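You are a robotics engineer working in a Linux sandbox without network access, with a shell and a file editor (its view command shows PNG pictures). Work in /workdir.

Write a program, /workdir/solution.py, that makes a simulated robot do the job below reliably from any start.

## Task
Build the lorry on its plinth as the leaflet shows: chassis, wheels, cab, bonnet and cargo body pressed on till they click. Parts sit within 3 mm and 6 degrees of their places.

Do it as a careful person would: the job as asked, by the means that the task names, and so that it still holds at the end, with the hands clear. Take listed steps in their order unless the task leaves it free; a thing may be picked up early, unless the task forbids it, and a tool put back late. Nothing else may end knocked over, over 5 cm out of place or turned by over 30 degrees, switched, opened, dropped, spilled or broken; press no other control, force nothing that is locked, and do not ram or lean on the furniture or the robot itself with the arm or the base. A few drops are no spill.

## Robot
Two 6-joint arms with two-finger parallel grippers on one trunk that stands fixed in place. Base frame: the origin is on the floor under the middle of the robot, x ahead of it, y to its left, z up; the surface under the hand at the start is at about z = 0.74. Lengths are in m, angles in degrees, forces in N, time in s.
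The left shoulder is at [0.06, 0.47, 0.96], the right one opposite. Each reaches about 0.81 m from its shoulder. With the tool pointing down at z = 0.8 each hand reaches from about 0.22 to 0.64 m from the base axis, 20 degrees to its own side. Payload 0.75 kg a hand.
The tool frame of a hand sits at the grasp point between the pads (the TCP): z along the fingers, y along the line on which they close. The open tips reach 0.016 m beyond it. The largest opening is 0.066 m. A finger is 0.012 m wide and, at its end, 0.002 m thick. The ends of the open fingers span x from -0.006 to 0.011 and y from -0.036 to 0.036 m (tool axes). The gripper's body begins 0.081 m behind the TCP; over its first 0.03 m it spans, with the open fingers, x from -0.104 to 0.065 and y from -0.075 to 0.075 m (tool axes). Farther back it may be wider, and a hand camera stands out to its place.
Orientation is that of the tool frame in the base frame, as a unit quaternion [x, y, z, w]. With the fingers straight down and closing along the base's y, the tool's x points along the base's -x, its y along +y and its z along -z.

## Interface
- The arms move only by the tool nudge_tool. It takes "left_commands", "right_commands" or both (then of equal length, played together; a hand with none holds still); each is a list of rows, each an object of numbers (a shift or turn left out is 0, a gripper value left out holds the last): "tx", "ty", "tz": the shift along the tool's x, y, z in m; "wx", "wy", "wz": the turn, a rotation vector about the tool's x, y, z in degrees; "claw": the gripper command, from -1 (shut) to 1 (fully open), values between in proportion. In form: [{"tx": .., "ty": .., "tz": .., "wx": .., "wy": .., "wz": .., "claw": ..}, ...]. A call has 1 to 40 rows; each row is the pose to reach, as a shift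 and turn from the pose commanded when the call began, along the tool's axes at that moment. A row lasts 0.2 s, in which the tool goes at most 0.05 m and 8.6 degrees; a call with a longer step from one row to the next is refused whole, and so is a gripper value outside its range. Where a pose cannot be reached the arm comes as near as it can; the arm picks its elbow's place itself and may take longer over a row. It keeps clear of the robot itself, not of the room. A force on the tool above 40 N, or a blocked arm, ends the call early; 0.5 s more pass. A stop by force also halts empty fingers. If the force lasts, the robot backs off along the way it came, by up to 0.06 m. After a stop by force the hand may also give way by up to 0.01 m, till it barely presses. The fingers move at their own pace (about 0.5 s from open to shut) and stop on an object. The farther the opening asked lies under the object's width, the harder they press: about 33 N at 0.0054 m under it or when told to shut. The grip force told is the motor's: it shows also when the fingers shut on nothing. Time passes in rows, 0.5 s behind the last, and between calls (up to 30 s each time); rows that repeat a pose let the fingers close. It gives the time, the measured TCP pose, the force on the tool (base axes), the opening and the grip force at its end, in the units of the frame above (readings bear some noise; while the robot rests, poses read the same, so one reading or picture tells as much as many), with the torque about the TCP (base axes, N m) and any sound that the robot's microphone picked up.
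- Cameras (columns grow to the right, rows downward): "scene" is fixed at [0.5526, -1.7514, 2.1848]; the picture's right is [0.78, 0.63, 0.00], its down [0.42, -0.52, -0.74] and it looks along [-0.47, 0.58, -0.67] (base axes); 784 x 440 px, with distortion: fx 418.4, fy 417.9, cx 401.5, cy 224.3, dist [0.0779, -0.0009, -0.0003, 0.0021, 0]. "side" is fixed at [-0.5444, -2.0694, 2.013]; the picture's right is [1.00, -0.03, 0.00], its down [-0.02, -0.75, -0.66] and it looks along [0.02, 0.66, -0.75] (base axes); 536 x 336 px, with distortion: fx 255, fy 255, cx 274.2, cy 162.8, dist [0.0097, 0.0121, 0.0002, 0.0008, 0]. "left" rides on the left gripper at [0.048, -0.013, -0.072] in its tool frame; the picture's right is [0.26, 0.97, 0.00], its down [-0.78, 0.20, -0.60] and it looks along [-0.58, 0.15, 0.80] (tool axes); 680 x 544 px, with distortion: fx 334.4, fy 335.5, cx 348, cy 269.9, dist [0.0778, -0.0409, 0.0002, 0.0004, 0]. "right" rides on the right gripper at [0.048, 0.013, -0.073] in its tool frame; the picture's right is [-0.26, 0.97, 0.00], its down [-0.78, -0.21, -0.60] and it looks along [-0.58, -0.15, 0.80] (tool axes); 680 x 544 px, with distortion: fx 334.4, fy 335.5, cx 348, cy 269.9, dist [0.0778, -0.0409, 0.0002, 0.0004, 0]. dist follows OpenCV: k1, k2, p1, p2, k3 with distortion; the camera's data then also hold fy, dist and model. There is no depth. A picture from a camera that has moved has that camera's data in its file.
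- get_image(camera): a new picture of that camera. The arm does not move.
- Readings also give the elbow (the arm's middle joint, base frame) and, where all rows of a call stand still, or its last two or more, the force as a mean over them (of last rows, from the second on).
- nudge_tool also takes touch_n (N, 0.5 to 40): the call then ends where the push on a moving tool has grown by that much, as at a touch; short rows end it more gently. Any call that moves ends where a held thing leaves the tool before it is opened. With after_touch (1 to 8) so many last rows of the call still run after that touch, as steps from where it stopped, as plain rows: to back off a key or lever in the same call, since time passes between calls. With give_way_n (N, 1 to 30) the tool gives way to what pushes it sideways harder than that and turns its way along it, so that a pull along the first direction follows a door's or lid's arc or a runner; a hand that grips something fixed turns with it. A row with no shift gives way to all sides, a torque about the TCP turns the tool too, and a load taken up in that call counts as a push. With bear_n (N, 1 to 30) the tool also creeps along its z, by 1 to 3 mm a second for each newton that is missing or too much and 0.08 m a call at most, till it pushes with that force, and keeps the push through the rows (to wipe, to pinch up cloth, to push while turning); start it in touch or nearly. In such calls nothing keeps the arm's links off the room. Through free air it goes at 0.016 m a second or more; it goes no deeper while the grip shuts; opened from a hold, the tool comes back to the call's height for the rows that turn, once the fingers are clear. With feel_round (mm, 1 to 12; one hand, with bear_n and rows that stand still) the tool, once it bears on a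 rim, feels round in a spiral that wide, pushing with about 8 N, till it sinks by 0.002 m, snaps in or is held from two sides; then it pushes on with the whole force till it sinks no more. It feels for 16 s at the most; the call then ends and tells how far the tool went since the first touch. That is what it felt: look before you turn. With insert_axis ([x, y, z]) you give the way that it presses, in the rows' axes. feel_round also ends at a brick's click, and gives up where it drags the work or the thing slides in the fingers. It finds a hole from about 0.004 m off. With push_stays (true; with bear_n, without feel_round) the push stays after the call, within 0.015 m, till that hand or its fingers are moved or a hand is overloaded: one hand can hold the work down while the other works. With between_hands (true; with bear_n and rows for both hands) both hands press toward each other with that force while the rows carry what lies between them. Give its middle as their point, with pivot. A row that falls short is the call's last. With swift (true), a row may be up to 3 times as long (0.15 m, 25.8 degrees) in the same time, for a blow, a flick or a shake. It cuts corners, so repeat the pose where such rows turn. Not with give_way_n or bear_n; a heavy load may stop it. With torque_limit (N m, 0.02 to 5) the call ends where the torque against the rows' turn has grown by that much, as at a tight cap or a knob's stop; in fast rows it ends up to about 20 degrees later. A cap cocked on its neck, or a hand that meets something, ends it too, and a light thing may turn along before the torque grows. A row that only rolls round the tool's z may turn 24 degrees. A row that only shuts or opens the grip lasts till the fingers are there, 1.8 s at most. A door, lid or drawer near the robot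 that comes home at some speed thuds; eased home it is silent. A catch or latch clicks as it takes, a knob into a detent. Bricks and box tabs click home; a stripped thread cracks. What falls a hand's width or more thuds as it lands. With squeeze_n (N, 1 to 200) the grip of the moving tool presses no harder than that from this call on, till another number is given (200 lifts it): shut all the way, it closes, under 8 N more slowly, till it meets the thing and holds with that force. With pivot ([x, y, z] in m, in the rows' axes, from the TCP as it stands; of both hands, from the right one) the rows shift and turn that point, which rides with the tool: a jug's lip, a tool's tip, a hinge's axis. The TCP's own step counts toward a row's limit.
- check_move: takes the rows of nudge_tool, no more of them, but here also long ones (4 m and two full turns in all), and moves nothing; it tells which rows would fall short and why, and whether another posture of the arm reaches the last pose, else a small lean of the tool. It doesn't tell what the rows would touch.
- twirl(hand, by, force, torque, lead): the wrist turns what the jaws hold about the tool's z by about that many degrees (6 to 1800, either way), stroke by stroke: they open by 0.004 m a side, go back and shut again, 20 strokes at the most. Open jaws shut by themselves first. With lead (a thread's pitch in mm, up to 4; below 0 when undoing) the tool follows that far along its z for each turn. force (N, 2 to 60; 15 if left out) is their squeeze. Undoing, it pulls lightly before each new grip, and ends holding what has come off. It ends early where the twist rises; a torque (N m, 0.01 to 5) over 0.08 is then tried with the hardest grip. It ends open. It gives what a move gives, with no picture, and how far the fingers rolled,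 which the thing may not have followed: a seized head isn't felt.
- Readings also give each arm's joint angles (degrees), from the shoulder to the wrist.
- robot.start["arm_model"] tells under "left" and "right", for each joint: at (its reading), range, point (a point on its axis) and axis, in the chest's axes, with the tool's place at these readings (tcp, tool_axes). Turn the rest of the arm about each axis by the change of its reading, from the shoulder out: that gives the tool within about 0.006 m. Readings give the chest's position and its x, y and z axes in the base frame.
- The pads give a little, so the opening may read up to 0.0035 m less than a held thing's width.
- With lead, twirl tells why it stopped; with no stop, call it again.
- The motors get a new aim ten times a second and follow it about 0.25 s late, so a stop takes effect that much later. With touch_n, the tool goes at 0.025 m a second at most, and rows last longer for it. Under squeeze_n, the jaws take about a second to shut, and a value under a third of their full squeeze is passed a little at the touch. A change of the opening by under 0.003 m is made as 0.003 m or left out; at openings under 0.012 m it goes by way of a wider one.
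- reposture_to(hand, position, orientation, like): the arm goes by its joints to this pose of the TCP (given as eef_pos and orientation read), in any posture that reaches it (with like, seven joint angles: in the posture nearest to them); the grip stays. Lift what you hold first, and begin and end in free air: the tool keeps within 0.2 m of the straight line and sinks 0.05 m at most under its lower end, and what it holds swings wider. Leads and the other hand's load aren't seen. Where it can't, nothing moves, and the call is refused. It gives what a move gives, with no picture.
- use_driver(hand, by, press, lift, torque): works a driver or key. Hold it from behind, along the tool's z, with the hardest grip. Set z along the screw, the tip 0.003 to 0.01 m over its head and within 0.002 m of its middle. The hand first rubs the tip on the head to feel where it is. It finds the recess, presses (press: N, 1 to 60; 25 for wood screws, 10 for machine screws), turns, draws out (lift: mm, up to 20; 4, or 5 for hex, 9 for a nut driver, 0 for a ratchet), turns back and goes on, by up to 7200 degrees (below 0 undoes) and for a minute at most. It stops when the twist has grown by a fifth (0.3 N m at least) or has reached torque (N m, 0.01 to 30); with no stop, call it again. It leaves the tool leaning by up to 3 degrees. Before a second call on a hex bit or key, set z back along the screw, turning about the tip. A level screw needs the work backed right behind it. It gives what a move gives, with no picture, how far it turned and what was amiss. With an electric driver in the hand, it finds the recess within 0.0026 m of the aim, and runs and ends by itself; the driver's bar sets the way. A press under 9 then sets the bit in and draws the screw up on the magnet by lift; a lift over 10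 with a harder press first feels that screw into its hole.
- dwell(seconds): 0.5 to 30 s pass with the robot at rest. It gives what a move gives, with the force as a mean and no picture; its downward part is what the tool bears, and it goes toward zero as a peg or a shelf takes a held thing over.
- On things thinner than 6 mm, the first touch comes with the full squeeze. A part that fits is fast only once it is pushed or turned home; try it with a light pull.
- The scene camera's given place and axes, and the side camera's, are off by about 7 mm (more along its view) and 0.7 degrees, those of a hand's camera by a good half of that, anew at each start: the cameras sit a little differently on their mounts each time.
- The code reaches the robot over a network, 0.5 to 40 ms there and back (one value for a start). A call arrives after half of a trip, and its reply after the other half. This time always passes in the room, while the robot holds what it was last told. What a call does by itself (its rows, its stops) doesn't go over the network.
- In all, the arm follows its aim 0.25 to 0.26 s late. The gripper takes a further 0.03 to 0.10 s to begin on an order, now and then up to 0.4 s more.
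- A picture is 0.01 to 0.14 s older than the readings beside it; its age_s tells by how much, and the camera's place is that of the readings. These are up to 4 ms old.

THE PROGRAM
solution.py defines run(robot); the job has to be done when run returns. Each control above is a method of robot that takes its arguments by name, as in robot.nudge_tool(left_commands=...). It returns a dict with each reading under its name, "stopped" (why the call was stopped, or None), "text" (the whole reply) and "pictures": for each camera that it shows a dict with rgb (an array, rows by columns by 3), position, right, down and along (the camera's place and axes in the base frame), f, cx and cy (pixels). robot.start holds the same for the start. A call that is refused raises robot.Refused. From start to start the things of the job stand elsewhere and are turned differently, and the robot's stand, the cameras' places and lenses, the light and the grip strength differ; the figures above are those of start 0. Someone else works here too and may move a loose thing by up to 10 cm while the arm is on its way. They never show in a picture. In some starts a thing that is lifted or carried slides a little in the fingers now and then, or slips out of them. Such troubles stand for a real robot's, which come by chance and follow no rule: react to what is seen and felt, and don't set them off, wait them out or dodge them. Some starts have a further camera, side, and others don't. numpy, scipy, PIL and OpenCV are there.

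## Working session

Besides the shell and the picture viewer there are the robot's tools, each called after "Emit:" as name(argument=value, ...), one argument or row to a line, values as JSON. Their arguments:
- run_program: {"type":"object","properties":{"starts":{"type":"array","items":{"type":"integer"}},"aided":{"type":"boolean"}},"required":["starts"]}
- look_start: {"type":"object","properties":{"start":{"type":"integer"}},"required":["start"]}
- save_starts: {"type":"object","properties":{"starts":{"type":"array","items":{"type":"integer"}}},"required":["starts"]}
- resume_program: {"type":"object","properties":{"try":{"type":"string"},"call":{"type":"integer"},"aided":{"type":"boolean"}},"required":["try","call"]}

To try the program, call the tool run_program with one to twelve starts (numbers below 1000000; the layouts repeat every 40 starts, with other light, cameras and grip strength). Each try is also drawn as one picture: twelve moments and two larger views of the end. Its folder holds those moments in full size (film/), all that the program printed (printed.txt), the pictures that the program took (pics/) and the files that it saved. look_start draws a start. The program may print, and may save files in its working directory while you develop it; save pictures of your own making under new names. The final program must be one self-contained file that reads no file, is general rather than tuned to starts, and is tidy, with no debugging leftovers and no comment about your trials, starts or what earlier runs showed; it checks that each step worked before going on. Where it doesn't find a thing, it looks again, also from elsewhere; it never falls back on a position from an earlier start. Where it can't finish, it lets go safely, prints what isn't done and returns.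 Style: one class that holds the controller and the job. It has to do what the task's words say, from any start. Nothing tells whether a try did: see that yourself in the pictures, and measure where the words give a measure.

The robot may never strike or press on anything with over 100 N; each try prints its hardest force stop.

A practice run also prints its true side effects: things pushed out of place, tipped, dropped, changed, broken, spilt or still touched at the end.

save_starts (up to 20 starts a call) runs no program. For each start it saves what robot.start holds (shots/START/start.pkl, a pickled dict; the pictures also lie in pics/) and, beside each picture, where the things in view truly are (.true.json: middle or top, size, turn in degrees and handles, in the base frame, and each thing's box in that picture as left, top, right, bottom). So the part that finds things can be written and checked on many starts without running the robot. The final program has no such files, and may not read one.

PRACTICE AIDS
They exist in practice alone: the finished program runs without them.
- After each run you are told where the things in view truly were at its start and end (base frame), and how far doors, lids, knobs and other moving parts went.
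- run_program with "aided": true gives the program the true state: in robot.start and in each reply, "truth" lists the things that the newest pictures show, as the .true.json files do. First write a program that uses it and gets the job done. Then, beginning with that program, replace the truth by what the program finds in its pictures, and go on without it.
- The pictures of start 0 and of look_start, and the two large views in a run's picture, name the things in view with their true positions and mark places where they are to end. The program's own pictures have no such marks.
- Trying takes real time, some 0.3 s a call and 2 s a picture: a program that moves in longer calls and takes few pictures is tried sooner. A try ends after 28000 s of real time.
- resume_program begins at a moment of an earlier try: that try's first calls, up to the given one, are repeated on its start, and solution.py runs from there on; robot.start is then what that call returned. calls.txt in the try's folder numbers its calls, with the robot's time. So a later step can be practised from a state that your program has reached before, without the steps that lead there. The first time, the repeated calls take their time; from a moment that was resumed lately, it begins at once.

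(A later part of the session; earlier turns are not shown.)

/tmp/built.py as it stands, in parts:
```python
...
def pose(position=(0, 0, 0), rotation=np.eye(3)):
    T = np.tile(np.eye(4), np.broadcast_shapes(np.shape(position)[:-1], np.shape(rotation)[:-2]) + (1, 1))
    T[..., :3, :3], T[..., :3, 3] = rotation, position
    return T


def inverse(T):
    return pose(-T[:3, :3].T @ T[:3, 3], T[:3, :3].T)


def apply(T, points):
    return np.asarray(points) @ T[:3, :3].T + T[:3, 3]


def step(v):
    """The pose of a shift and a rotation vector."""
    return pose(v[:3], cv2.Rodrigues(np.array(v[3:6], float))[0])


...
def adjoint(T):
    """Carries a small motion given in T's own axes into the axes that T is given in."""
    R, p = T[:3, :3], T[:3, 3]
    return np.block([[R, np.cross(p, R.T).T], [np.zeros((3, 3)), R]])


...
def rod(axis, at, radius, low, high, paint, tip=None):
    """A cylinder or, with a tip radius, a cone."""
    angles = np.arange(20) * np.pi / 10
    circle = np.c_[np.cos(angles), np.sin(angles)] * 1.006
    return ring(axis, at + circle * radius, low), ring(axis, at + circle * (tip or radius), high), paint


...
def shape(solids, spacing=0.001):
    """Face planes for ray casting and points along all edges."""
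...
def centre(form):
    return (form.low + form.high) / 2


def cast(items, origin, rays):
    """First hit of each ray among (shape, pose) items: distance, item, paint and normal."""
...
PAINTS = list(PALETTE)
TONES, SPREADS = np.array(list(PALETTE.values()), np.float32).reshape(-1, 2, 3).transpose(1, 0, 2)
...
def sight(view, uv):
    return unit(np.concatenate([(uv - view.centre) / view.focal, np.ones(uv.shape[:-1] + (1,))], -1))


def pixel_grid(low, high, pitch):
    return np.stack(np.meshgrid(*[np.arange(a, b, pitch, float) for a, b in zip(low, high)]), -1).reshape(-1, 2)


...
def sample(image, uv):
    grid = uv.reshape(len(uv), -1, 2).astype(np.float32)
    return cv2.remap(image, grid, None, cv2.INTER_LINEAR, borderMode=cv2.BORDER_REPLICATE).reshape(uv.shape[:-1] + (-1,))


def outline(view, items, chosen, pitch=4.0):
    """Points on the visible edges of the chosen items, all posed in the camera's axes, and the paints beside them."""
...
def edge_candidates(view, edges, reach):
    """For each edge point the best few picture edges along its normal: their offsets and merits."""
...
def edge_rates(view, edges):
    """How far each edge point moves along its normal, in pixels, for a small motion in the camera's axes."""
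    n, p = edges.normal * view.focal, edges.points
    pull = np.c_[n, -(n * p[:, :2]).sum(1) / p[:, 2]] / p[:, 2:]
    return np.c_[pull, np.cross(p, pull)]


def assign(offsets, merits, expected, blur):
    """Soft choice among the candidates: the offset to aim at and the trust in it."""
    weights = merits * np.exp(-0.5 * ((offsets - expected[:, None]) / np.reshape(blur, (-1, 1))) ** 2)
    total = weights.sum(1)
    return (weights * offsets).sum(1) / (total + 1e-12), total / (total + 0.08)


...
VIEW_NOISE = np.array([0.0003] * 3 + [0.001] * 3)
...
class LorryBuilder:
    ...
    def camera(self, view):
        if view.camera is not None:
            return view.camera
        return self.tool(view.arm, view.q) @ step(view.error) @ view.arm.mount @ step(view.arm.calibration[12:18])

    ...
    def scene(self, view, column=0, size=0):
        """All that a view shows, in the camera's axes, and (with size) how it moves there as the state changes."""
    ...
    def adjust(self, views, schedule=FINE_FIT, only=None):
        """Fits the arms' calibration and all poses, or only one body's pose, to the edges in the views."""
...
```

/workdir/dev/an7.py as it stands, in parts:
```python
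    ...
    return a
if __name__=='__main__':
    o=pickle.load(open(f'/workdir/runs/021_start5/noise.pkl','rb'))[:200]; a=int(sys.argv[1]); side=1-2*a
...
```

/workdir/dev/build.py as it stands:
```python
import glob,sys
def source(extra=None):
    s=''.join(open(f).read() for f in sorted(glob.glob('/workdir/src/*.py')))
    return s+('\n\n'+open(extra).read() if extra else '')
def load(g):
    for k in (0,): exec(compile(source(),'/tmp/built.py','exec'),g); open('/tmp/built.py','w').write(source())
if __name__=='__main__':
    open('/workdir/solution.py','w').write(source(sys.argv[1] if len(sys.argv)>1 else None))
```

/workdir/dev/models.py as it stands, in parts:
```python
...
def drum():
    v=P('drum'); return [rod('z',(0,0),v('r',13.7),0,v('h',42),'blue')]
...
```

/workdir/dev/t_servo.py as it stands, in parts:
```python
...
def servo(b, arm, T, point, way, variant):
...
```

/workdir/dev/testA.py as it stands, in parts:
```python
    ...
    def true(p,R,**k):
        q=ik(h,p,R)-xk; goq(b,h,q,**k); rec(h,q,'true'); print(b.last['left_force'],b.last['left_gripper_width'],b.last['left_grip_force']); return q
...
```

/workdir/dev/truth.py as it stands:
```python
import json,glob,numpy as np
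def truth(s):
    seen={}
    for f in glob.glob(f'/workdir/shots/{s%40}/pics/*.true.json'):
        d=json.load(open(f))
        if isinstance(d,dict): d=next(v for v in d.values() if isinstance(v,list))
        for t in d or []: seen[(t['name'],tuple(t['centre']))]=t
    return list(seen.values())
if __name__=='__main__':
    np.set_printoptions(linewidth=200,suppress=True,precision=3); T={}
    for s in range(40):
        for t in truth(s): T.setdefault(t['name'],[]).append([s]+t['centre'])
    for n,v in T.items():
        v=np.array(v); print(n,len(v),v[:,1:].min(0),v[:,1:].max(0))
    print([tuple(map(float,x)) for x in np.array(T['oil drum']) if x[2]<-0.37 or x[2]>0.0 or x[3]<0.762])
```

View /tmp/ov.png

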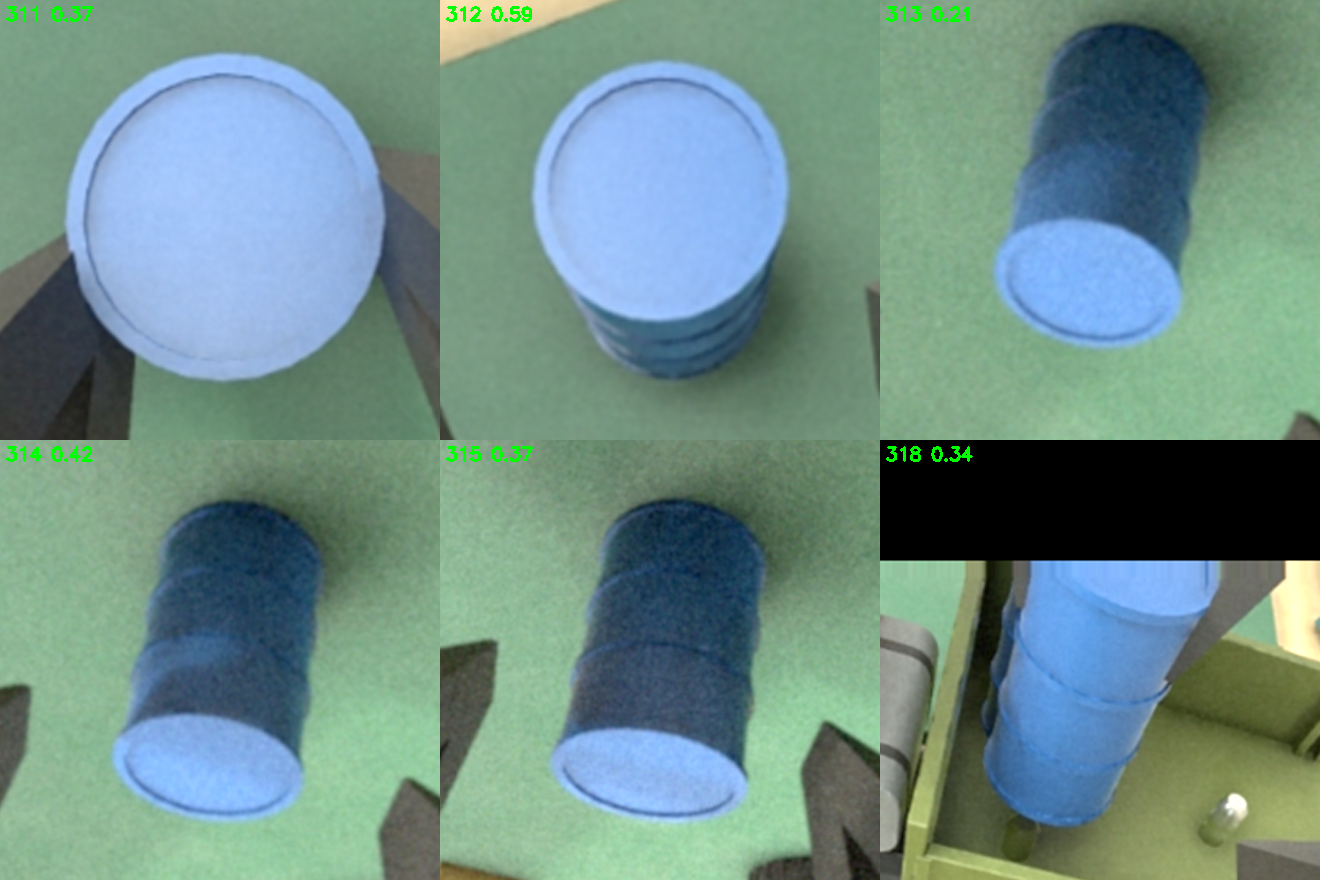

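```bash
cd /workdir && ls dev; grep -h "drum" shots/0/pics/*scene*.true.json 2>/dev/null | head -3; python3 - <<'E'
import json,glob
for f in glob.glob('/workdir/shots/0/pics/*.true.json')[:1]:
    d=json.load(open(f)); d=d if isinstance(d,list) else next(v for v in d.values() if isinstance(v,list))
    for x in d:
        if 'drum' in x['name'] or 'tank' in x['name'] or 'steer' in x['name']: print(x)
E
for s in 3 0 2; do grep "look \[" runs/027_start$s/log.txt | grep "drum" | grep -oE "look \[[0-9, ]+\]|drum:[0-9./]+" | tr '\n' ' ' | cut -c1-2500; echo; echo; done
```

```text
an1.py
an10.py
an2.py
an3.py
an4.py
an5.py
an6.py
an7.py
an8.py
an9.py
ba.py
bak
band.py
base0.py
build.py
cache
cam.py
chk_find.py
chk_plan.py
dims.py
dry.py
ed.py
eng.py
f16.py
fake.py
fitcal.py
fric.py
grip0.py
grip1.py
harness.py
jt.py
kin.py
lg.sh
m0.py
masks5.pkl
mk.sh
models.py
mount.py
mount2.py
ov.py
params.json
plot.py
py
replay.py
resid.py
servo.py
sheet.py
show.py
sm.sh
snap.py
state5.pkl
stiff.py
t_exp.py
t_id.py
t_job.py
t_noise.py
t_servo.py
t_survey.py
testA.py
tone_stats.py
truth.py
up.py
zoom.py
zoomraw.py
{"time_s": 0.0, "things": [{"name": "slate plinth", "centre": [0.505, 0.102, 0.768], "size": [0.144, 0.31, 0.057], "yaw": -92.0, "tilt": 0, "foot_top_z": [0.74, 0.797], "box": [597, 216, 678, 264]}, {"name": "lorry engine", "centre": [0.388, 0.367, 0.765], "size": [0.026, 0.044, 0.035], "yaw": -90.0, "tilt": 0, "foot_top_z": [0.748, 0.783], "box": [623, 195, 635, 204]}, {"name": "lorry radiator", "centre": [0.382, 0.437, 0.77], "size": [0.044, 0.012, 0.044], "yaw": -90.0, "tilt": 0, "foot_top_z": [0.748, 0.792], "box": [629, 186, 637, 196]}, {"name": "lorry seat", "centre": [0.558, 0.507, 0.77], "size": [0.026, 0.024, 0.044], "yaw": -90.0, "tilt": 0, "foot_top_z": [0.748, 0.792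], "box": [669, 194, 679, 202]}, {"name": "lorry seat", "centre": [0.558, 0.445, 0.77], "size": [0.026, 0.024, 0.044], "yaw": -90.0, "tilt": 0, "foot_top_z": [0.748, 0.792], "box": [666, 200, 675, 209]}, {"name": "steering column", "centre": [0.471, 0.552, 0.759], "size": [0.023, 0.023, 0.039], "yaw": -15.0, "tilt": 0, "foot_top_z": [0.74, 0.779]}, {"name": "lorry windscreen", "centre": [0.635, -0.176, 0.767], "size": [0.084, 0.004, 0.038], "yaw": -85.0, "tilt": 0, "foot_top_z": [0.748, 0.786], "box": [646, 275, 655, 294]}, {"name": "cab roof", "centre": [0.602, -0.057, 0.756], "size": [0.092, 0.058, 0.016], "yaw": -85.0, "tilt": 0, "foot_top_z": [0.748, 0.764], "box": [639, 257, 658, 276]}, {"name": "lorry fuel tank", "centre": [0.632, 0.493, 0.763], "size": [0.056, 0.02, 0.031], "yaw": -90.0, "tilt": 0, "foot_top_z": [0.748, 0.779], "box": [686, 200, 694, 209]}, {"name": "oil drum", "centre": [0.504, -0.059, 0.769], "size": [0.028, 0.028, 0.042], "yaw": -134.0, "tilt": 0, "foot_top_z": [0.748, 0.79], "box": [621, 249, 632, 259]}, {"name": "oil drum", "centre": [0.339, -0.225, 0.769], "size": [0.028, 0.028, 0.042], "yaw": -103.0, "tilt": 0, "foot_top_z": [0.748, 0.79], "box": [570, 253, 581, 264]}, {"name": "tailgate", "centre": [0.593, -0.18, 0.761], "size": [0.092, 0.004, 0.026], "yaw": -85.0, "tilt": 0, "foot_top_z": [0.748, 0.774], "box": [635, 272, 643, 290]}, {"name": "lorry chassis", "centre": [0.508, 0.267, 0.764], "size": [0.088, 0.288, 0.032], "yaw": -90.0, "tilt": 0, "foot_top_z": [0.748, 0.78], "box": [615, 201, 684, 233]}, {"name": "lorry cab", "centre": [0.628, 0.385, 0.787], "size": [0.092, 0.06, 0.079], "yaw": -90.0, "tilt": 0, "foot_top_z": [0.748, 0.827], "box": [672, 204, 697, 226]}, {"name": "lorry bonnet", "centre": [0.477, 0.401, 0.773], "size": [0.104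, 0.07, 0.05], "yaw": -90.0, "tilt": 0, "foot_top_z": [0.748, 0.798], "box": [640, 194, 661, 212]}, {"name": "cargo body", "centre": [0.397, -0.078, 0.772], "size": [0.1, 0.12, 0.048], "yaw": -85.0, "tilt": 0, "foot_top_z": [0.748, 0.796], "box": [583, 231, 618, 258]}]}
{'name': 'steering column', 'centre': [0.471, 0.552, 0.759], 'size': [0.023, 0.023, 0.039], 'yaw': -15.0, 'tilt': 0, 'foot_top_z': [0.74, 0.779]}
{'name': 'lorry fuel tank', 'centre': [0.632, 0.493, 0.763], 'size': [0.056, 0.02, 0.031], 'yaw': -90.0, 'tilt': 0, 'foot_top_z': [0.748, 0.779]}
{'name': 'oil drum', 'centre': [0.504, -0.059, 0.769], 'size': [0.028, 0.028, 0.042], 'yaw': -134.0, 'tilt': 0, 'foot_top_z': [0.748, 0.79]}
{'name': 'oil drum', 'centre': [0.339, -0.225, 0.769], 'size': [0.028, 0.028, 0.042], 'yaw': -103.0, 'tilt': 0, 'foot_top_z': [0.748, 0.79], 'box': [368, 91, 374, 98]}
look [30] drum:0.62/41 look [31, 32] drum:0.62/41 look [40] drum:0.54/81 drum:0.57/58 look [44] drum:0.50/85 drum:0.46/56 look [45, 46] drum:0.49/83 drum:0.44/56 look [47, 48] drum:0.47/85 drum:0.42/57 look [49, 50] drum:0.46/87 drum:0.42/64 look [53] drum:0.45/90 drum:0.41/57 look [54] drum:0.50/85 drum:0.47/55 look [59, 60] drum:0.56/54 look [61, 62] drum:0.60/48 look [63, 64] drum:0.59/51 drum:0.63/48 look [65] drum:0.49/52 look [69] drum:0.59/74 look [70] drum:0.62/75 look [71] drum:0.62/73 look [73, 74] drum:0.42/76 look [75, 76] drum:0.44/66 look [77, 78] drum:0.45/53 look [79] drum:0.53/45 look [116] drum:0.70/68 drum:0.65/70 look [117] drum:0.69/64 look [121] drum:0.63/83 drum:0.60/71 look [122, 123] drum:0.62/84 drum:0.58/71 look [124, 125] drum:0.61/91 drum:0.57/75 look [126, 127] drum:0.61/91 drum:0.58/77 look [128, 129] drum:0.60/92 drum:0.58/77 look [130, 131] drum:0.64/85 drum:0.60/66 look [151] drum:0.59/54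 look [152, 153] drum:0.60/65 look [158, 159] drum:0.57/56 look [171, 172] drum:0.53/95 look [173, 174] drum:0.55/84 look [175, 176] drum:0.55/121 look [187, 188] drum:0.61/83 look [193, 194] drum:0.59/69 look [195, 196] drum:0.58/69 look [197, 198] drum:0.58/70 look [199, 200] drum:0.58/70 look [201] drum:0.44/61 look [202] drum:0.37/73 look [203] drum:0.35/116 drum:0.48/103 look [204] drum:0.36/118 drum:0.43/97 look [205] drum:0.32/95 drum:0.39/46 look [206] drum:0.34/64 look [207] drum:0.61/95 drum:0.50/49 look [208, 209] drum:0.59/156 drum:0.55/89 look [210, 211] drum:0.59/158 drum:0.54/80 look [212, 213] drum:0.58/159 drum:0.52/64 look [214, 215] drum:0.59/149 drum:0.60/119 look [228] drum:0.62/83 drum:0.67/84 look [229] drum:0.58/55 drum:0.63/76 look [232] drum:0.64/77 drum:0.65/100 look [233] drum:0.59/94 look [235] drum:0.61/85 drum:0.59/77 look [236] drum:0.58/114 look [237] drum:0.61/70 drum:0.60/95 look [253] drum:0.48/57 look [256] drum:0.57/210 drum:0.47/42 look [257] drum:0.52/236 drum:0.44/43 look [258] drum:0.44/252 drum:0.43/48 look [259] drum:0.27/235 look [260, 261] drum:0.31/327 look [262, 263] drum:0.27/329 look [264, 265] drum:0.31/237 look [266, 267] drum:0.35/250 look [268] drum:0.57/178 look [269] drum:0.49/203 look [270] drum:0.41/226 look [271] drum:0.24/82 drum:0.32/210 look [272, 273] drum:0.32/175 drum:0.28/307 look [274, 275] drum:0.30/152 drum:0.29/246 look [276, 277] drum:0.30/115 drum:0.26/212 look [278, 279] drum:0.29/147 drum:0.28/212 look [289, 290] drum:0.37/58 look [291, 292] drum:0.39/71 look [293, 2


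look [13] drum:0.65/47 look [23, 24] drum:0.62/48 look [25, 26] drum:0.61/45 look [27, 28] drum:0.61/43 look [29, 30] drum:0.60/44 look [31, 32] drum:0.59/44 look [61] drum:0.53/48 look [62] drum:0.55/65 look [63] drum:0.57/70 look [65, 66] drum:0.60/67 look [67, 68] drum:0.56/53 look [69, 70] drum:0.51/45 look [74] drum:0.48/85 look [75] drum:0.59/67 drum:0.64/60 look [76] drum:0.62/66 drum:0.64/54 look [77] drum:0.63/65 drum:0.62/48 look [102] drum:0.44/42 look [110, 111] drum:0.69/151 look [112, 113] drum:0.69/153 look [114, 115] drum:0.68/153 look [116, 117] drum:0.68/153 look [128, 129] drum:0.49/51 look [130] drum:0.50/77 look [133] drum:0.60/60 look [134] drum:0.65/60 look [135] drum:0.66/70 drum:0.60/62 look [139] drum:0.52/61 look [140, 141] drum:0.49/61 look [142, 143] drum:0.58/48 drum:0.51/50 look [144, 145] drum:0.65/56 drum:0.53/48 look [146, 147] drum:0.67/55 drum:0.55/48 look [148, 149] drum:0.68/124 drum:0.56/65 look [154, 155] drum:0.63/68 look [156, 157] drum:0.59/68 look [158, 159] drum:0.60/68 look [160, 161] drum:0.60/68 look [162, 163] drum:0.60/68 look [164, 165] drum:0.59/68 look [169] drum:0.62/101 look [170, 171] drum:0.61/118 look [172, 173] drum:0.62/59 look [176, 177] drum:0.68/69 look [182] drum:0.69/42 look [186] drum:0.66/93 look [187, 188] drum:0.64/93 look [189, 190] drum:0.60/125 look [191, 192] drum:0.60/129 look [193, 194] drum:0.62/113 look [203] drum:0.67/95 look [204, 205] drum:0.63/95 look [206, 207] drum:0.62/113 look [208, 209] drum:0.64/69 look [210, 211] drum:0.67/91 look [216, 217] drum:0.66/79 look [218, 219] drum:0.64/79 look [220, 221] drum:0.63/79 look [222, 223] drum:0.64/79 look [224] drum:0.33/84 look [227] drum:0.43/173 look [228] drum:0.44/125 look [229] drum:0.43/112 look [237, 238] drum:0.57/68 drum:0.46/45 look [252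] drum:0.64/63 look [264, 265] drum:0.56/84 look [269] drum:0.65/138 look [270] drum:0.63/124 look [271] drum:0.58/80 look [272] drum:0.31/80 look [273, 274] drum:0.38/179 look [275, 276] drum:0.36/189 look [277, 278] drum:0.32/185 look [279, 280] drum:0.31/273 look [281] drum:0.45/112 look [282] drum:0.04/135 drum:0.50/76 look [283] drum:0.10/129 look [285] drum:0.53/66 look [288] drum:0.50/42 look [290] drum:0.51/162 look [291] drum:0.47/165 look [292] drum:0.41/158 look [293] drum:0.40/143 drum:0.33/137 look [294, 295] drum:0.32/243 drum:0.39/240 look [296, 297] drum:0.31/263 drum:0.33/226 look [298, 299] drum:0.28/275 drum:0.30/195 look [300, 301] drum:0.29/230 drum:0.41/223 look [31


look [16] drum:0.27/93 look [17, 18] drum:0.46/182 look [19, 20] drum:0.46/147 look [21, 22] drum:0.53/122 look [23, 24] drum:0.54/120 look [25, 26] drum:0.48/219 look [30] drum:0.59/69 look [31, 32] drum:0.52/97 look [33, 34] drum:0.51/80 look [35, 36] drum:0.52/76 look [39] drum:0.58/53 look [40] drum:0.51/94 look [44] drum:0.41/45 look [45, 46] drum:0.39/45 look [47, 48] drum:0.38/43 look [49, 50] drum:0.34/42 look [54] drum:0.41/78 look [69] drum:0.52/90 look [70] drum:0.52/55 look [71] drum:0.52/44 look [73, 74] drum:0.50/102 look [75, 76] drum:0.51/102 look [77, 78] drum:0.47/148 look [79] drum:0.47/100 look [80] drum:0.45/115 look [81] drum:0.40/46 look [82] drum:0.29/123 look [86] drum:0.18/149 drum:0.42/96 look [87, 88] drum:0.31/188 look [89, 90] drum:0.33/186 look [91, 92] drum:0.36/188 look [93, 94] drum:0.37/189 look [95, 96] drum:0.30/137 look [110, 111] drum:0.53/164 look [112, 113] drum:0.54/164 look [114, 115] drum:0.54/162 look [116, 117] drum:0.53/162 look [118] drum:0.33/156 look [119] drum:0.33/133 look [120] drum:0.23/103 look [121] drum:0.42/69 look [122] drum:0.48/71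 drum:0.47/50 look [153] drum:0.48/66 look [155] drum:0.50/64 look [156] drum:0.53/65 look [158] drum:0.51/59 look [162] drum:0.27/147 look [163, 164] drum:0.41/277 look [165, 166] drum:0.41/230 look [167, 168] drum:0.41/212 look [169, 170] drum:0.42/271 look [179] drum:0.44/61 look [180, 181] drum:0.44/47 look [182, 183] drum:0.39/94 look [184, 185] drum:0.39/84 look [186, 187] drum:0.40/98 look [193] drum:0.51/101 look [194, 195] drum:0.49/104 look [196, 197] drum:0.51/104 look [198, 199] drum:0.38/88 look [202, 203] drum:0.39/52 drum:0.53/56 look [204] drum:0.48/77 look [205, 206] drum:0.47/136 look [207, 208] drum:0.42/201 look [209, 210] drum:0.41/194 look [211, 212] drum:0.47/211 drum:0.43/42 look [221] drum:0.44/88 look [222, 223] drum:0.33/53 look [224, 225] drum:0.55/90 look [226, 227] drum:0.56/86 look [228, 229] drum:0.47/117 look [234, 235] drum:0.49/75 look [236, 237] drum:0.49/75 look [238, 239] drum:0.49/75 look [240, 241] drum:0.48/75 look [242] drum:0.42/59 look [244] drum:0.21/131 drum:0.59/84 look [245] drum:0.34/118 look [246] drum:0.35/65 look [248] drum:0.46/83 look [249, 250] drum:0.48/146 drum:0.42/52 look [251, 252] drum:0.48/152 look [253, 254] drum:0.47/172 look [255, 256] drum:0.44/163 drum:0.46/83 look [260] drum:0.25/110 look [261, 262] drum:0.28/114 look [267, 268] drum:0.30/106 look [269] drum:0.41/87 look [272] drum:0.46/89 look [273] dru
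```

```bash
cd /workdir && cat > dev/drumfit.py <<'E'
from snap import *
import copy
cases=[]
def grab(folder,index,ks):
    for k in ks:
        b,arm,view,tag=load(folder,k); view.noise=VIEW_NOISE/5; b.adjust([view]); view.camera=b.camera(view); body=b.parts[index]
        items,owners=b.scene(view); i=[o is body for o in owners].index(True)
        cases.append((folder,k,view,[it for j,it in enumerate(items) if j!=i],items[i][1]))
grab('027_start3',16,[256,257,258,259,260,261,262,263,266,267]); grab('027_start3',17,[268,269,270,272,273,276,277])
grab('027_start0',16,[269,270,271,273,274,277,278,279,280]); grab('027_start0',17,[290,291,292,294,295,300,301])
grab('027_start2',17,[305,306,311,312,313,314,315,317,318,321,322])
pickle.dump([(f,k,{a:v for a,v in vars(view).items() if a not in('arm','other','rgb')},items,T) for f,k,view,items,T in cases],open('/tmp/drum.pkl','wb'))
E
dev/py drumfit.py; ls -la /tmp/drum.pkl; sed -n 1,18p src/a_geo.py
```

```text
-rw-r--r-- 1 agent agent 613624274 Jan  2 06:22 /tmp/drum.pkl
import re
from contextlib import suppress
from types import SimpleNamespace as Record

import cv2
import numpy as np
from scipy.linalg import block_diag
from scipy.spatial import ConvexHull, cKDTree
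from scipy.spatial.transform import Rotation

X, Y, Z = np.eye(3)
QUARTER_TURNS = Rotation.create_group('O').as_matrix()
DIRECTIONS = np.array([[np.sqrt(1 - h * h) * np.cos(2.4 * k), np.sqrt(1 - h * h) * np.sin(2.4 * k), h]
                       for k, h in enumerate(np.linspace(-0.99, 0.99, 100))])


# ---------------------------------------------------------------- poses (4 x 4, metres)
```

```bash
cd /workdir && cat > dev/drumfit2.py <<'E'
from replay import *
cases=pickle.load(open('/tmp/drum.pkl','rb')); cases=[(f,k,Record(**v),items,T) for f,k,v,items,T in cases]
def fit(form,view,items,T,noise=None):
    T0=T; piv=pose(centre(form)); info=np.diag(1/np.r_[[.003]*3,np.radians([3]*3)]**2); moved=np.zeros(6)
    for reach,blurs in ((10,(5,3,2)),(4,(1.4,1))):
        e=outline(view,items+[(form,T)],[len(items)],3.0)
        if not len(e.uv): return 0,0,T
        off,mer=edge_candidates(view,e,reach); J=edge_rates(view,e)@adjoint(T@piv); ch=np.zeros(6)
        for blur in np.repeat(blurs,3):
            aim,trust=assign(off,mer,J@ch,blur); w=trust/blur**2/(1+len(aim)/80)
            ch=np.linalg.solve(info+(J.T*w)@J,-info@moved+(J.T*w)@aim)
        T=T@piv@step(ch)@inverse(piv); moved+=ch
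    return trust.sum(),len(trust),T
def model(rb=13.8,rr=14.6,H=42.6,hr=1.4,top=True,ri=None,hoops=None,hh=0.7):
    s=[rod('z',(0,0),rb,0.05,H-0.05*top,'blue'),rod('z',(0,0),rr,0,hr,'blue')]
    if top: s.append(rod('z',(0,0),rr,H-hr,H,'blue'))
    if ri: s.append(rod('z',(0,0),ri,H-.5,H+0.03,'glass'))
    if hoops: s+=[rod('z',(0,0),hoops,z-hh,z+hh,'blue') for z in (14,28)]
    return shape(s)
def ev(**k):
    form=model(**k); r=[fit(form,v,it,T) for _,_,v,it,T in cases]; t=np.array([x[:2] for x in r])
    print(k,'mean score %.3f  sum trust %.0f n %.0f'%((t[:,0]/(t[:,1]+1)).mean(),t[:,0].sum(),t[:,1].sum()),flush=True); return t
if __name__=='__main__':
    ev(top=False); ev()
    for rr in (14.0,14.3,14.9): ev(rr=rr)
    for rb in (13.5,14.0,14.2): ev(rb=rb)
    for H in (42,43.2): ev(H=H)
    for hr in (0.8,2): ev(hr=hr)
    ev(hoops=14.5)
E
dev/py drumfit2.py
```

```text
{'top': False} mean score 0.434  sum trust 2873 n 6598
{} mean score 0.459  sum trust 3474 n 7588
{'rr': 14.0} mean score 0.463  sum trust 4384 n 9368
{'rr': 14.3} mean score 0.463  sum trust 3881 n 8355
{'rr': 14.9} mean score 0.453  sum trust 3238 n 7160
{'rb': 13.5} mean score 0.444  sum trust 3235 n 7309
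{'rb': 14.0} mean score 0.468  sum trust 3701 n 7915
{'rb': 14.2} mean score 0.473  sum trust 4095 n 8536
{'H': 42} mean score 0.462  sum trust 3524 n 7640
{'H': 43.2} mean score 0.456  sum trust 3502 n 7714
{'hr': 0.8} mean score 0.466  sum trust 3668 n 7835
{'hr': 2} mean score 0.456  sum trust 3442 n 7591
{'hoops': 14.5} mean score 0.431  sum trust 4413 n 10299
```

```bash
cd /workdir && cat > dev/drumfit3.py <<'E'
from drumfit2 import *
form=model(rb=13.9,rr=14.4,H=42.3,hr=1.0); ims=[]; rows=[]
for f,k,v,it,T in cases:
    s,n,T=fit(form,v,it,T); uv=pixel_grid((0,0),v.size,3); hit=cast(it+[(form,T)],np.zeros(3),sight(v,uv)); m=hit.item==len(it)
    top=(hit.normal@T[:3,2])>0.9; t=sample(v.tones,uv)-v.cast
    a,b=t[m&top],t[m&~top]
    print(f[-2:],k,'%.2f'%(s/(n+1)),n,'top',np.median(a,0) if len(a) else '','side',*(np.percentile(b,[20,80],axis=0) if len(b) else ''), 'cast',v.cast)
E
dev/py drumfit3.py
```

```text
Traceback (most recent call last):
  File "/workdir/dev/drumfit3.py", line 5, in <module>
    top=(hit.normal@T[:3,2])>0.9; t=sample(v.tones,uv)-v.cast
                                    ~~~~~~^^^^^^^^^^^^
  File "/tmp/built.py", line 372, in sample
    return cv2.remap(image, grid, None, cv2.INTER_LINEAR, borderMode=cv2.BORDER_REPLICATE).reshape(uv.shape[:-1] + (-1,))
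           ~~~~~~~~~^^^^^^^^^^^^^^^^^^^^^^^^^^^^^^^^^^^^^^^^^^^^^^^^^^^^^^^^^^^^^^^^^^^^^^
cv2.error: OpenCV(4.12.0) /io/opencv/modules/imgproc/src/imgwarp.cpp:1713: error: (-215:Assertion failed) dst.cols < SHRT_MAX && dst.rows < SHRT_MAX && src.cols < SHRT_MAX && src.rows < SHRT_MAX in function 'remap'
```

```bash
cd /workdir && sed -i 's/pixel_grid((0,0),v.size,3)/pixel_grid((0,0),v.size,4)/' dev/drumfit3.py && dev/py drumfit3.py
```

```text
t3 256 0.66 255 top [ 4.68 -0.4   0.62] side [ 3.73 -0.65  0.62] [ 4.13 -0.51  0.74] cast [-0.23  0.05 -0.03]
t3 257 0.57 295 top [ 4.72 -0.32  0.54] side [ 3.69 -0.63  0.55] [ 4.07 -0.46  0.73] cast [-0.27  0.05 -0.03]
t3 258 0.46 310 top [ 4.85 -0.26  0.46] side [ 3.67 -0.62  0.51] [ 4.   -0.42  0.7 ] cast [-0.23  0.06 -0.03]
t3 259 0.27 288 top [ 5.86 -0.05  0.04] side [ 4.08 -0.52  0.41] [ 4.32 -0.28  0.63] cast [-0.55  0.05  0.01]
t3 260 0.28 288 top [ 5.75 -0.05  0.  ] side [ 4.12 -0.5   0.39] [ 4.33 -0.27  0.62] cast [-0.26  0.05  0.  ]
t3 261 0.50 130 top [ 4.56 -0.43  0.65] side [ 4.33 -0.57  0.66] [ 4.56 -0.46  0.77] cast [-0.37 -0.04  0.04]
t3 262 0.25 289 top [ 5.77 -0.04  0.  ] side [ 3.78 -0.47  0.38] [ 4.25 -0.27  0.58] cast [-0.24  0.04 -0.  ]
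t3 263 0.53 149 top [ 4.64 -0.43  0.66] side [ 4.15 -0.58  0.66] [ 4.5  -0.49  0.77] cast [-0.32 -0.04  0.03]
t3 266 0.29 192 top [ 5.6  -0.1   0.17] side [ 3.72 -0.53  0.4 ] [ 4.26 -0.37  0.65] cast [-0.46  0.05 -0.03]
t3 267 0.63 177 top [ 4.75 -0.4   0.64] side [ 3.72 -0.58  0.63] [ 4.34 -0.47  0.77] cast [-0.36 -0.04  0.03]
t3 268 0.67 269 top [ 4.59 -0.42  0.65] side [ 3.92 -0.68  0.64] [ 4.29 -0.54  0.78] cast [-0.23 -0.03  0.03]
t3 269 0.65 259 top [ 4.55 -0.37  0.59] side [ 3.93 -0.68  0.64] [ 4.3  -0.55  0.78] cast [-0.15 -0.03  0.03]
t3 270 0.58 263 top [ 4.56 -0.33  0.54] side [ 3.94 -0.68  0.61] [ 4.26 -0.54  0.78] cast [-0.21 -0.03  0.03]
t3 272 0.36 243 top [ 4.45 -0.26  0.46] side [ 3.85 -0.53  0.55] [ 4.48 -0.38  0.72] cast [-0.33 -0.04  0.04]
t3 273 0.31 95 top [ 6.08 -0.05  0.05] side [ 4.13 -0.49  0.53] [ 4.74 -0.32  0.71] cast [-0.78  0.05 -0.05]
t3 276 0.38 166 top [ 4.44 -0.24  0.41] side [ 3.58 -0.53  0.42] [ 4.23 -0.32  0.7 ] cast [-0.39 -0.04  0.06]
t3 277 0.34 116 top [ 6.26 -0.03  0.04] side [ 3.75 -0.51  0.54] [ 4.49 -0.29  0.7 ] cast [-0.96  0.05 -0.05]
t0 269 0.68 174 top [ 4.67 -0.36  0.59] side [ 3.97 -0.53  0.47] [ 4.39 -0.31  0.66] cast [-0.1   0.07 -0.11]
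t0 270 0.64 168 top [ 4.66 -0.32  0.53] side [ 3.98 -0.42  0.47] [ 4.31 -0.3   0.63] cast [-0.15  0.07 -0.11]
t0 271 0.66 100 top [ 4.67 -0.28  0.49] side cast [-0.14  0.08 -0.11]
t0 273 0.36 100 top [ 4.81 -0.24  0.45] side cast [-0.29  0.05 -0.1 ]
t0 274 0.42 131 top [ 4.66 -0.38  0.62] side [ 4.18 -0.55  0.61] [ 4.44 -0.39  0.74] cast [-0.34  0.09 -0.14]
t0 277 0.22 95 top [ 4.79 -0.24  0.43] side cast [-0.24  0.06 -0.07]
t0 278 0.63 171 top [ 4.53 -0.44  0.68] side [ 3.8  -0.55  0.61] [ 4.23 -0.46  0.73] cast [-0.28  0.09 -0.14]
t0 279 0.29 212 top [ 4.93 -0.2   0.4 ] side [ 3.73 -0.36  0.3 ] [ 4.21 -0.23  0.48] cast [-0.26  0.05 -0.1 ]
t0 280 0.66 179 top [ 4.76 -0.39  0.63] side [ 3.78 -0.55  0.61] [ 4.23 -0.45  0.74] cast [-0.41  0.09 -0.14]
t0 290 0.48 208 top [ 4.87 -0.28  0.5 ] side [ 3.84 -0.53  0.47] [ 4.19 -0.38  0.58] cast [-0.12  0.1  -0.13]
t0 291 0.43 175 top [ 4.9  -0.27  0.48] side [ 3.82 -0.49  0.41] [ 4.08 -0.32  0.55] cast [-0.05  0.1  -0.13]
t0 292 0.37 141 top [ 4.98 -0.25  0.46] side [ 3.78 -0.4   0.35] [ 4.12 -0.27  0.46] cast [-0.06  0.1  -0.13]
t0 294 0.34 179 top [ 4.59 -0.38  0.61] side [ 4.04 -0.32  0.38] [ 4.26 -0.25  0.5 ] cast [-0.38  0.1  -0.13]
t0 295 0.60 171 top [ 4.53 -0.48  0.68] side [ 3.7  -0.55  0.53] [ 4.18 -0.36  0.73] cast [-0.34  0.08 -0.1 ]
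t0 300 0.58 177 top [ 4.61 -0.47  0.69] side [ 3.81 -0.44  0.31] [ 4.15 -0.26  0.61] cast [-0.16  0.1  -0.13]
t0 301 0.58 129 top [ 4.59 -0.46  0.67] side [ 3.07 -0.5   0.36] [ 3.68 -0.29  0.68] cast [-0.24  0.07 -0.1 ]
t2 305 0.30 100 top [ 4.58 -0.33  0.52] side cast [-0.19  0.01 -0.02]
t2 306 0.56 131 top [ 4.39 -0.48  0.69] side [ 3.32 -0.55  0.43] [ 3.95 -0.27  0.74] cast [-0.29  0.03 -0.08]
t2 311 0.37 173 top [ 4.88 -0.25  0.43] side [ 4.81 -0.31  0.48] [ 4.88 -0.29  0.5 ] cast [-0.22  0.03 -0.05]
t2 312 0.61 197 top [ 4.88 -0.3   0.5 ] side [ 3.88 -0.53  0.46] [ 4.24 -0.43  0.57] cast [-0.21  0.02 -0.05]
t2 313 0.26 231 top [ 4.57 -0.38  0.6 ] side [ 3.62 -0.58  0.59] [ 4.68 -0.4   0.68] cast [-0.23  0.02 -0.08]
t2 314 0.58 248 top [ 4.67 -0.36  0.58] side [ 3.5  -0.58  0.49] [ 3.92 -0.36  0.67] cast [-0.28  0.03 -0.08]
t2 315 0.50 295 top [ 4.77 -0.32  0.54] side [ 3.56 -0.56  0.43] [ 3.92 -0.3   0.65] cast [-0.45  0.03 -0.08]
t2 317 0.33 274 top [ 4.75 -0.27  0.42] side [ 3.63 -0.58  0.43] [ 4.05 -0.29  0.69] cast [-0.31  0.03 -0.03]
t2 318 0.56 154 top [ 4.8  -0.37  0.61] side [ 4.32 -0.55  0.61] [ 4.6  -0.41  0.75] cast [-0.38  0.01 -0.06]
t2 321 0.36 181 top [ 4.77 -0.3   0.43] side [ 3.37 -0.42  0.28] [ 3.98 -0.22  0.52] cast [-0.17  0.03  0.01]
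t2 322 0.57 190 top [ 4.59 -0.47  0.71] side [ 3.8  -0.62  0.58] [ 4.29 -0.44  0.79] cast [-0.37  0.01 -0.06]
```

```bash
cd /workdir && cat > dev/drumfit4.py <<'E'
from drumfit2 import *
k=PAINTS.index('blue')
for t,s in (((4.5,-0.47,0.68),(0.5,0.12,0.16)),((4.35,-0.42,0.58),(0.6,0.14,0.16)),((4.35,-0.40,0.56),(0.65,0.17,0.2))):
    TONES[k]=t; SPREADS[k]=s; print(t,s)
    for m in (dict(rb=13.9,rr=14.4,H=42.3,hr=1.0),dict(rb=14.1,rr=14.5,H=42.2,hr=0.8),dict(rb=13.9,rr=14.7,H=42.2,hr=0.8)):
        r=ev(**m); print('   low',np.sort(r[:,0]/(r[:,1]+1))[:12])
E
dev/py drumfit4.py
```

```text
(4.5, -0.47, 0.68) (0.5, 0.12, 0.16)
{'rb': 13.9, 'rr': 14.4, 'H': 42.3, 'hr': 1.0} mean score 0.469  sum trust 4005 n 8468
   low [0.22 0.25 0.26 0.27 0.28 0.29 0.29 0.3  0.31 0.33 0.34 0.34]
{'rb': 14.1, 'rr': 14.5, 'H': 42.2, 'hr': 0.8} mean score 0.475  sum trust 4365 n 9013
   low [0.23 0.24 0.26 0.28 0.29 0.29 0.29 0.3  0.31 0.33 0.35 0.35]
{'rb': 13.9, 'rr': 14.7, 'H': 42.2, 'hr': 0.8} mean score 0.470  sum trust 3662 n 7777
   low [0.24 0.26 0.27 0.28 0.29 0.3  0.31 0.32 0.33 0.33 0.33 0.34]
(4.35, -0.42, 0.58) (0.6, 0.14, 0.16)
{'rb': 13.9, 'rr': 14.4, 'H': 42.3, 'hr': 1.0} mean score 0.535  sum trust 4601 n 8514
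   low [0.28 0.3  0.3  0.31 0.33 0.34 0.35 0.38 0.39 0.41 0.43 0.43]
{'rb': 14.1, 'rr': 14.5, 'H': 42.2, 'hr': 0.8} mean score 0.541  sum trust 5023 n 9116
   low [0.28 0.29 0.31 0.31 0.34 0.34 0.35 0.38 0.38 0.4  0.45 0.45]
{'rb': 13.9, 'rr': 14.7, 'H': 42.2, 'hr': 0.8} mean score 0.540  sum trust 4259 n 7892
   low [0.28 0.31 0.31 0.33 0.35 0.35 0.37 0.42 0.42 0.43 0.45 0.45]
(4.35, -0.4, 0.56) (0.65, 0.17, 0.2)
{'rb': 13.9, 'rr': 14.4, 'H': 42.3, 'hr': 1.0} mean score 0.575  sum trust 4944 n 8536
   low [0.31 0.32 0.35 0.36 0.36 0.38 0.39 0.41 0.43 0.46 0.48 0.48]
{'rb': 14.1, 'rr': 14.5, 'H': 42.2, 'hr': 0.8} mean score 0.579  sum trust 5387 n 9162
   low [0.3  0.32 0.34 0.36 0.37 0.37 0.38 0.41 0.43 0.48 0.5  0.51]
{'rb': 13.9, 'rr': 14.7, 'H': 42.2, 'hr': 0.8} mean score 0.576  sum trust 4547 n 7887
   low [0.3  0.35 0.35 0.36 0.36 0.38 0.39 0.41 0.48 0.49 0.5  0.5 ]
```

```bash
cd /workdir && cat > /tmp/q8.py <<'E'
import pickle,sys,glob,numpy as np
from scipy.spatial.transform import Rotation as R
np.set_printoptions(precision=1,suppress=True,linewidth=220)
for folder in sys.argv[1:]:
    calls={c[0]:c for c in pickle.load(open(f'/workdir/runs/{folder}/calls.pkl','rb'))}; f=open(f'/workdir/runs/{folder}/servo.pkl','rb'); out=[]
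    while True:
        try: tag,n,t=pickle.load(f)
        except EOFError: break
        ks=[k for k in range(n-len(t)+1,n) if k in calls]
        if len(ks)<3: continue
        h='left' if 'left_commands' in calls[ks[0]][2] else 'right'
        p0=np.array(calls[ks[0]-1][3][h+'_eef_pos']); f0=np.array(calls[ks[0]-1][3][h+'_force']); cum=np.zeros(3); L=[];F=[]
        for k in ks:
            r=calls[k][2][h+'_commands'][-1]; cum+=R.from_quat(calls[k][3][h+'_orientation']).apply([r['tx'],r['ty'],r['tz']])
            L.append(cum-(np.array(calls[k][3][h+'_eef_pos'])-p0)); F.append(np.array(calls[k][3][h+'_force']))
        L=np.array(L)*1e3; F=np.array(F); ax=[0,2] if tag.split()[0] in '1234' and len(tag.split()[0])==1 and abs(cum[1])>abs(cum[2]) else [0,1]
        out.append('%s%s n%d e%.1f L%.1f F%.0f'%(tag[:6],h[0],len(t),t[-1,0],np.linalg.norm(L[:,ax],axis=1).max(),np.linalg.norm(F[:,ax],axis=1).max()))
    print(folder,' | '.join(out))
E
python3 /tmp/q8.py 027_start3 027_start0 027_start2 027_start11; sed -n 1,175p src/d_arm.py | grep -n -A14 "def give"
```

```text
027_start3 0 chasl n13 e-0.5 L3.8 F7 | 1 wheel n23 e-0.5 L1.2 F6 | 2 wheel n25 e-0.6 L1.8 F7 | 3 wheer n24 e-1.0 L2.2 F9 | 4 wheer n22 e-0.0 L1.7 F7 | 5 radil n17 e-0.3 L3.8 F6 | 6 engil n57 e8.5 L9.5 F14 | 6 engil n23 e1.3 L2.9 F9 | 7 cabl n16 e-0.7 L1.9 F5 | 8 bonnl n40 e-2.1 L3.1 F3 | 8 bonnl n14 e-0.6 L3.8 F6 | 9 steel n16 e-0.3 L1.7 F4 | 10 seal n12 e-0.2 L1.4 F3 | 10 seal n35 e-0.1 L6.6 F23 | 11 seal n25 e-0.2 L5.2 F13 | 12 winr n36 e-0.7 L3.4 F7 | 13 roor n19 e-0.3 L2.6 F8 | 14 tanl n15 e-0.2 L2.0 F8 | 15 carl n11 e-1.1 L2.6 F5 | 16 drul n21 e0.2 L3.4 F13 | 17 drur n21 e0.0 L1.7 F5 | 18 wher n7 e-0.3 L3.2 F4 | 18 whel n30 e1.0 L2.0 F12 | 19 tair n19 e0.6 L1.9 F13
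027_start0 0 chasl n15 e-0.4 L1.8 F11 | 1 wheel n22 e-0.7 L2.4 F6 | 2 wheel n17 e-0.3 L1.9 F6 | 3 wheer n21 e-1.1 L3.1 F11 | 4 wheer n75 e11.4 L19.2 F13 | 4 wheer n55 e11.3 L18.7 F9 | 4 wheer n23 e-0.4 L3.9 F13 | 5 radil n22 e0.3 L3.8 F11 | 6 engil n18 e0.5 L4.5 F14 | 7 cabl n28 e0.3 L5.5 F16 | 8 bonnl n40 e-2.4 L3.6 F6 | 8 bonnl n15 e-0.5 L2.0 F4 | 9 steel n17 e0.2 L4.2 F13 | 10 seal n9 e0.0 L2.5 F4 | 10 seal n19 e0.1 L3.7 F13 | 11 seal n12 e0.1 L3.6 F4 | 11 seal n32 e0.0 L4.6 F11 | 12 winr n20 e-0.6 L3.6 F7 | 13 roor n28 e-0.5 L4.3 F16 | 14 tanl n22 e0.2 L3.0 F10 | 15 carl n34 e-1.1 L9.0 F5 | 16 drul n26 e0.1 L2.5 F9 | 17 drur n18 e-0.3 L2.7 F15 | 18 wher n9 e0.2 L3.1 F2 | 18 whel n21 e0.9 L2.1 F10 | 19 tail n36 e-0.2 L3.5 F16
027_start2 0 chasl n15 e-0.3 L2.9 F9 | 1 wheel n20 e-0.5 L1.3 F4 | 2 wheel n23 e-0.5 L2.7 F6 | 3 wheer n23 e-1.0 L1.0 F9 | 4 wheer n39 e-1.0 L5.5 F10 | 5 radir n22 e0.3 L2.7 F8 | 6 engil n19 e0.8 L2.9 F5 | 7 cabl n34 e-0.4 L3.6 F9 | 8 bonnl n41 e-1.0 L3.8 F4 | 8 bonnl n24 e-2.0 L3.4 F8 | 9 steel n19 e0.1 L2.5 F10 | 10 seal n13 e0.0 L3.2 F3 | 10 seal n17 e33.8 L7.2 F10 | 10 seal n7 e-0.8 L4.5 F4 | 10 sear n19 e0.4 L2.4 F12 | 11 seal n10 e-0.5 L2.0 F2 | 11 seal n19 e-0.0 L4.4 F13 | 12 winr n22 e-0.4 L2.1 F6 | 13 roor n34 e-0.6 L5.1 F8 | 14 tanl n17 e0.7 L2.5 F10 | 15 carr n14 e-1.2 L2.6 F9 | 16 drul n25 e0.9 L5.3 F12 | 17 drur n36 e-0.0 L3.4 F6 | 17 drur n17 e5.7 L4.9 F6 | 17 drul n22 e-0.1 L2.7 F9 | 18 wher n8 e0.6 L2.5 F4 | 18 whel n25 e1.5 L3.0 F9 | 19 tair n28 e-0.2 L1.9 F10
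027_start11 0 chasl n14 e-0.7 L3.1 F16 | 1 wheel n21 e-0.8 L3.6 F8 | 2 wheel n28 e-1.1 L3.7 F12 | 3 wheer n35 e-1.5 L6.0 F12 | 4 wheer n43 e-1.3 L9.2 F14 | 4 wheer n58 e-1.0 L12.3 F14 | 4 wheer n21 e-1.2 L2.9 F10 | 5 radil n18 e0.7 L4.8 F11 | 6 engil n24 e0.5 L1.8 F8 | 7 cabl n28 e1.5 L7.0 F14 | 7 cabl n18 e-1.1 L4.5 F6 | 8 bonnl n39 e-1.7 L3.3 F5 | 8 bonnl n11 e-1.0 L1.4 F2 | 9 steel n23 e0.2 L4.3 F9 | 10 sear n81 e9.2 L19.2 F17 | 10 sear n31 e1.3 L5.2 F11 | 11 seal n10 e-1.0 L5.1 F4 | 11 seal n20 e-0.5 L2.3 F9 | 12 winr n27 e0.8 L2.9 F7 | 13 roor n21 e0.0 L2.2 F7 | 14 tanl n11 e0.1 L2.3 F3 | 14 tanl n21 e0.4 L3.7 F8 | 15 carl n12 e0.5 L4.8 F5 | 15 carl n18 e-1.0 L2.2 F4 | 16 drur n17 e3.8 L3.7 F6 | 16 drul n27 e0.6 L3.3 F9
80:def give(side, q, force, point):
81-    """How far the joints give when a point in the tool's axes pushes with a force."""
82-    chain = forward(side, q)
83-    levers = (chain.tool @ np.r_[point, 1])[..., None, :3] - chain.points
84-    return (np.cross(levers, force) * chain.axes).sum(-1) * COMPLIANCE
85-
86-
87-def downward_turns():
88-    """Tool orientations of all spins that lean by up to 50 degrees from straight down."""
89-    leans = [turn(Z, heading) @ turn(Y, 180 - lean) for lean in range(0, 51, 10) for heading in range(0, 360, 20 if lean else 360)]
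90-    return (np.array(leans)[:, None] @ about(Z, np.arange(0, 360, 22.5))).reshape(-1, 3, 3)
91-
92-
93-def offering_poses():
94-    """Tool poses in the air between the arms, in which one hand may hold a part out to the other."""
```

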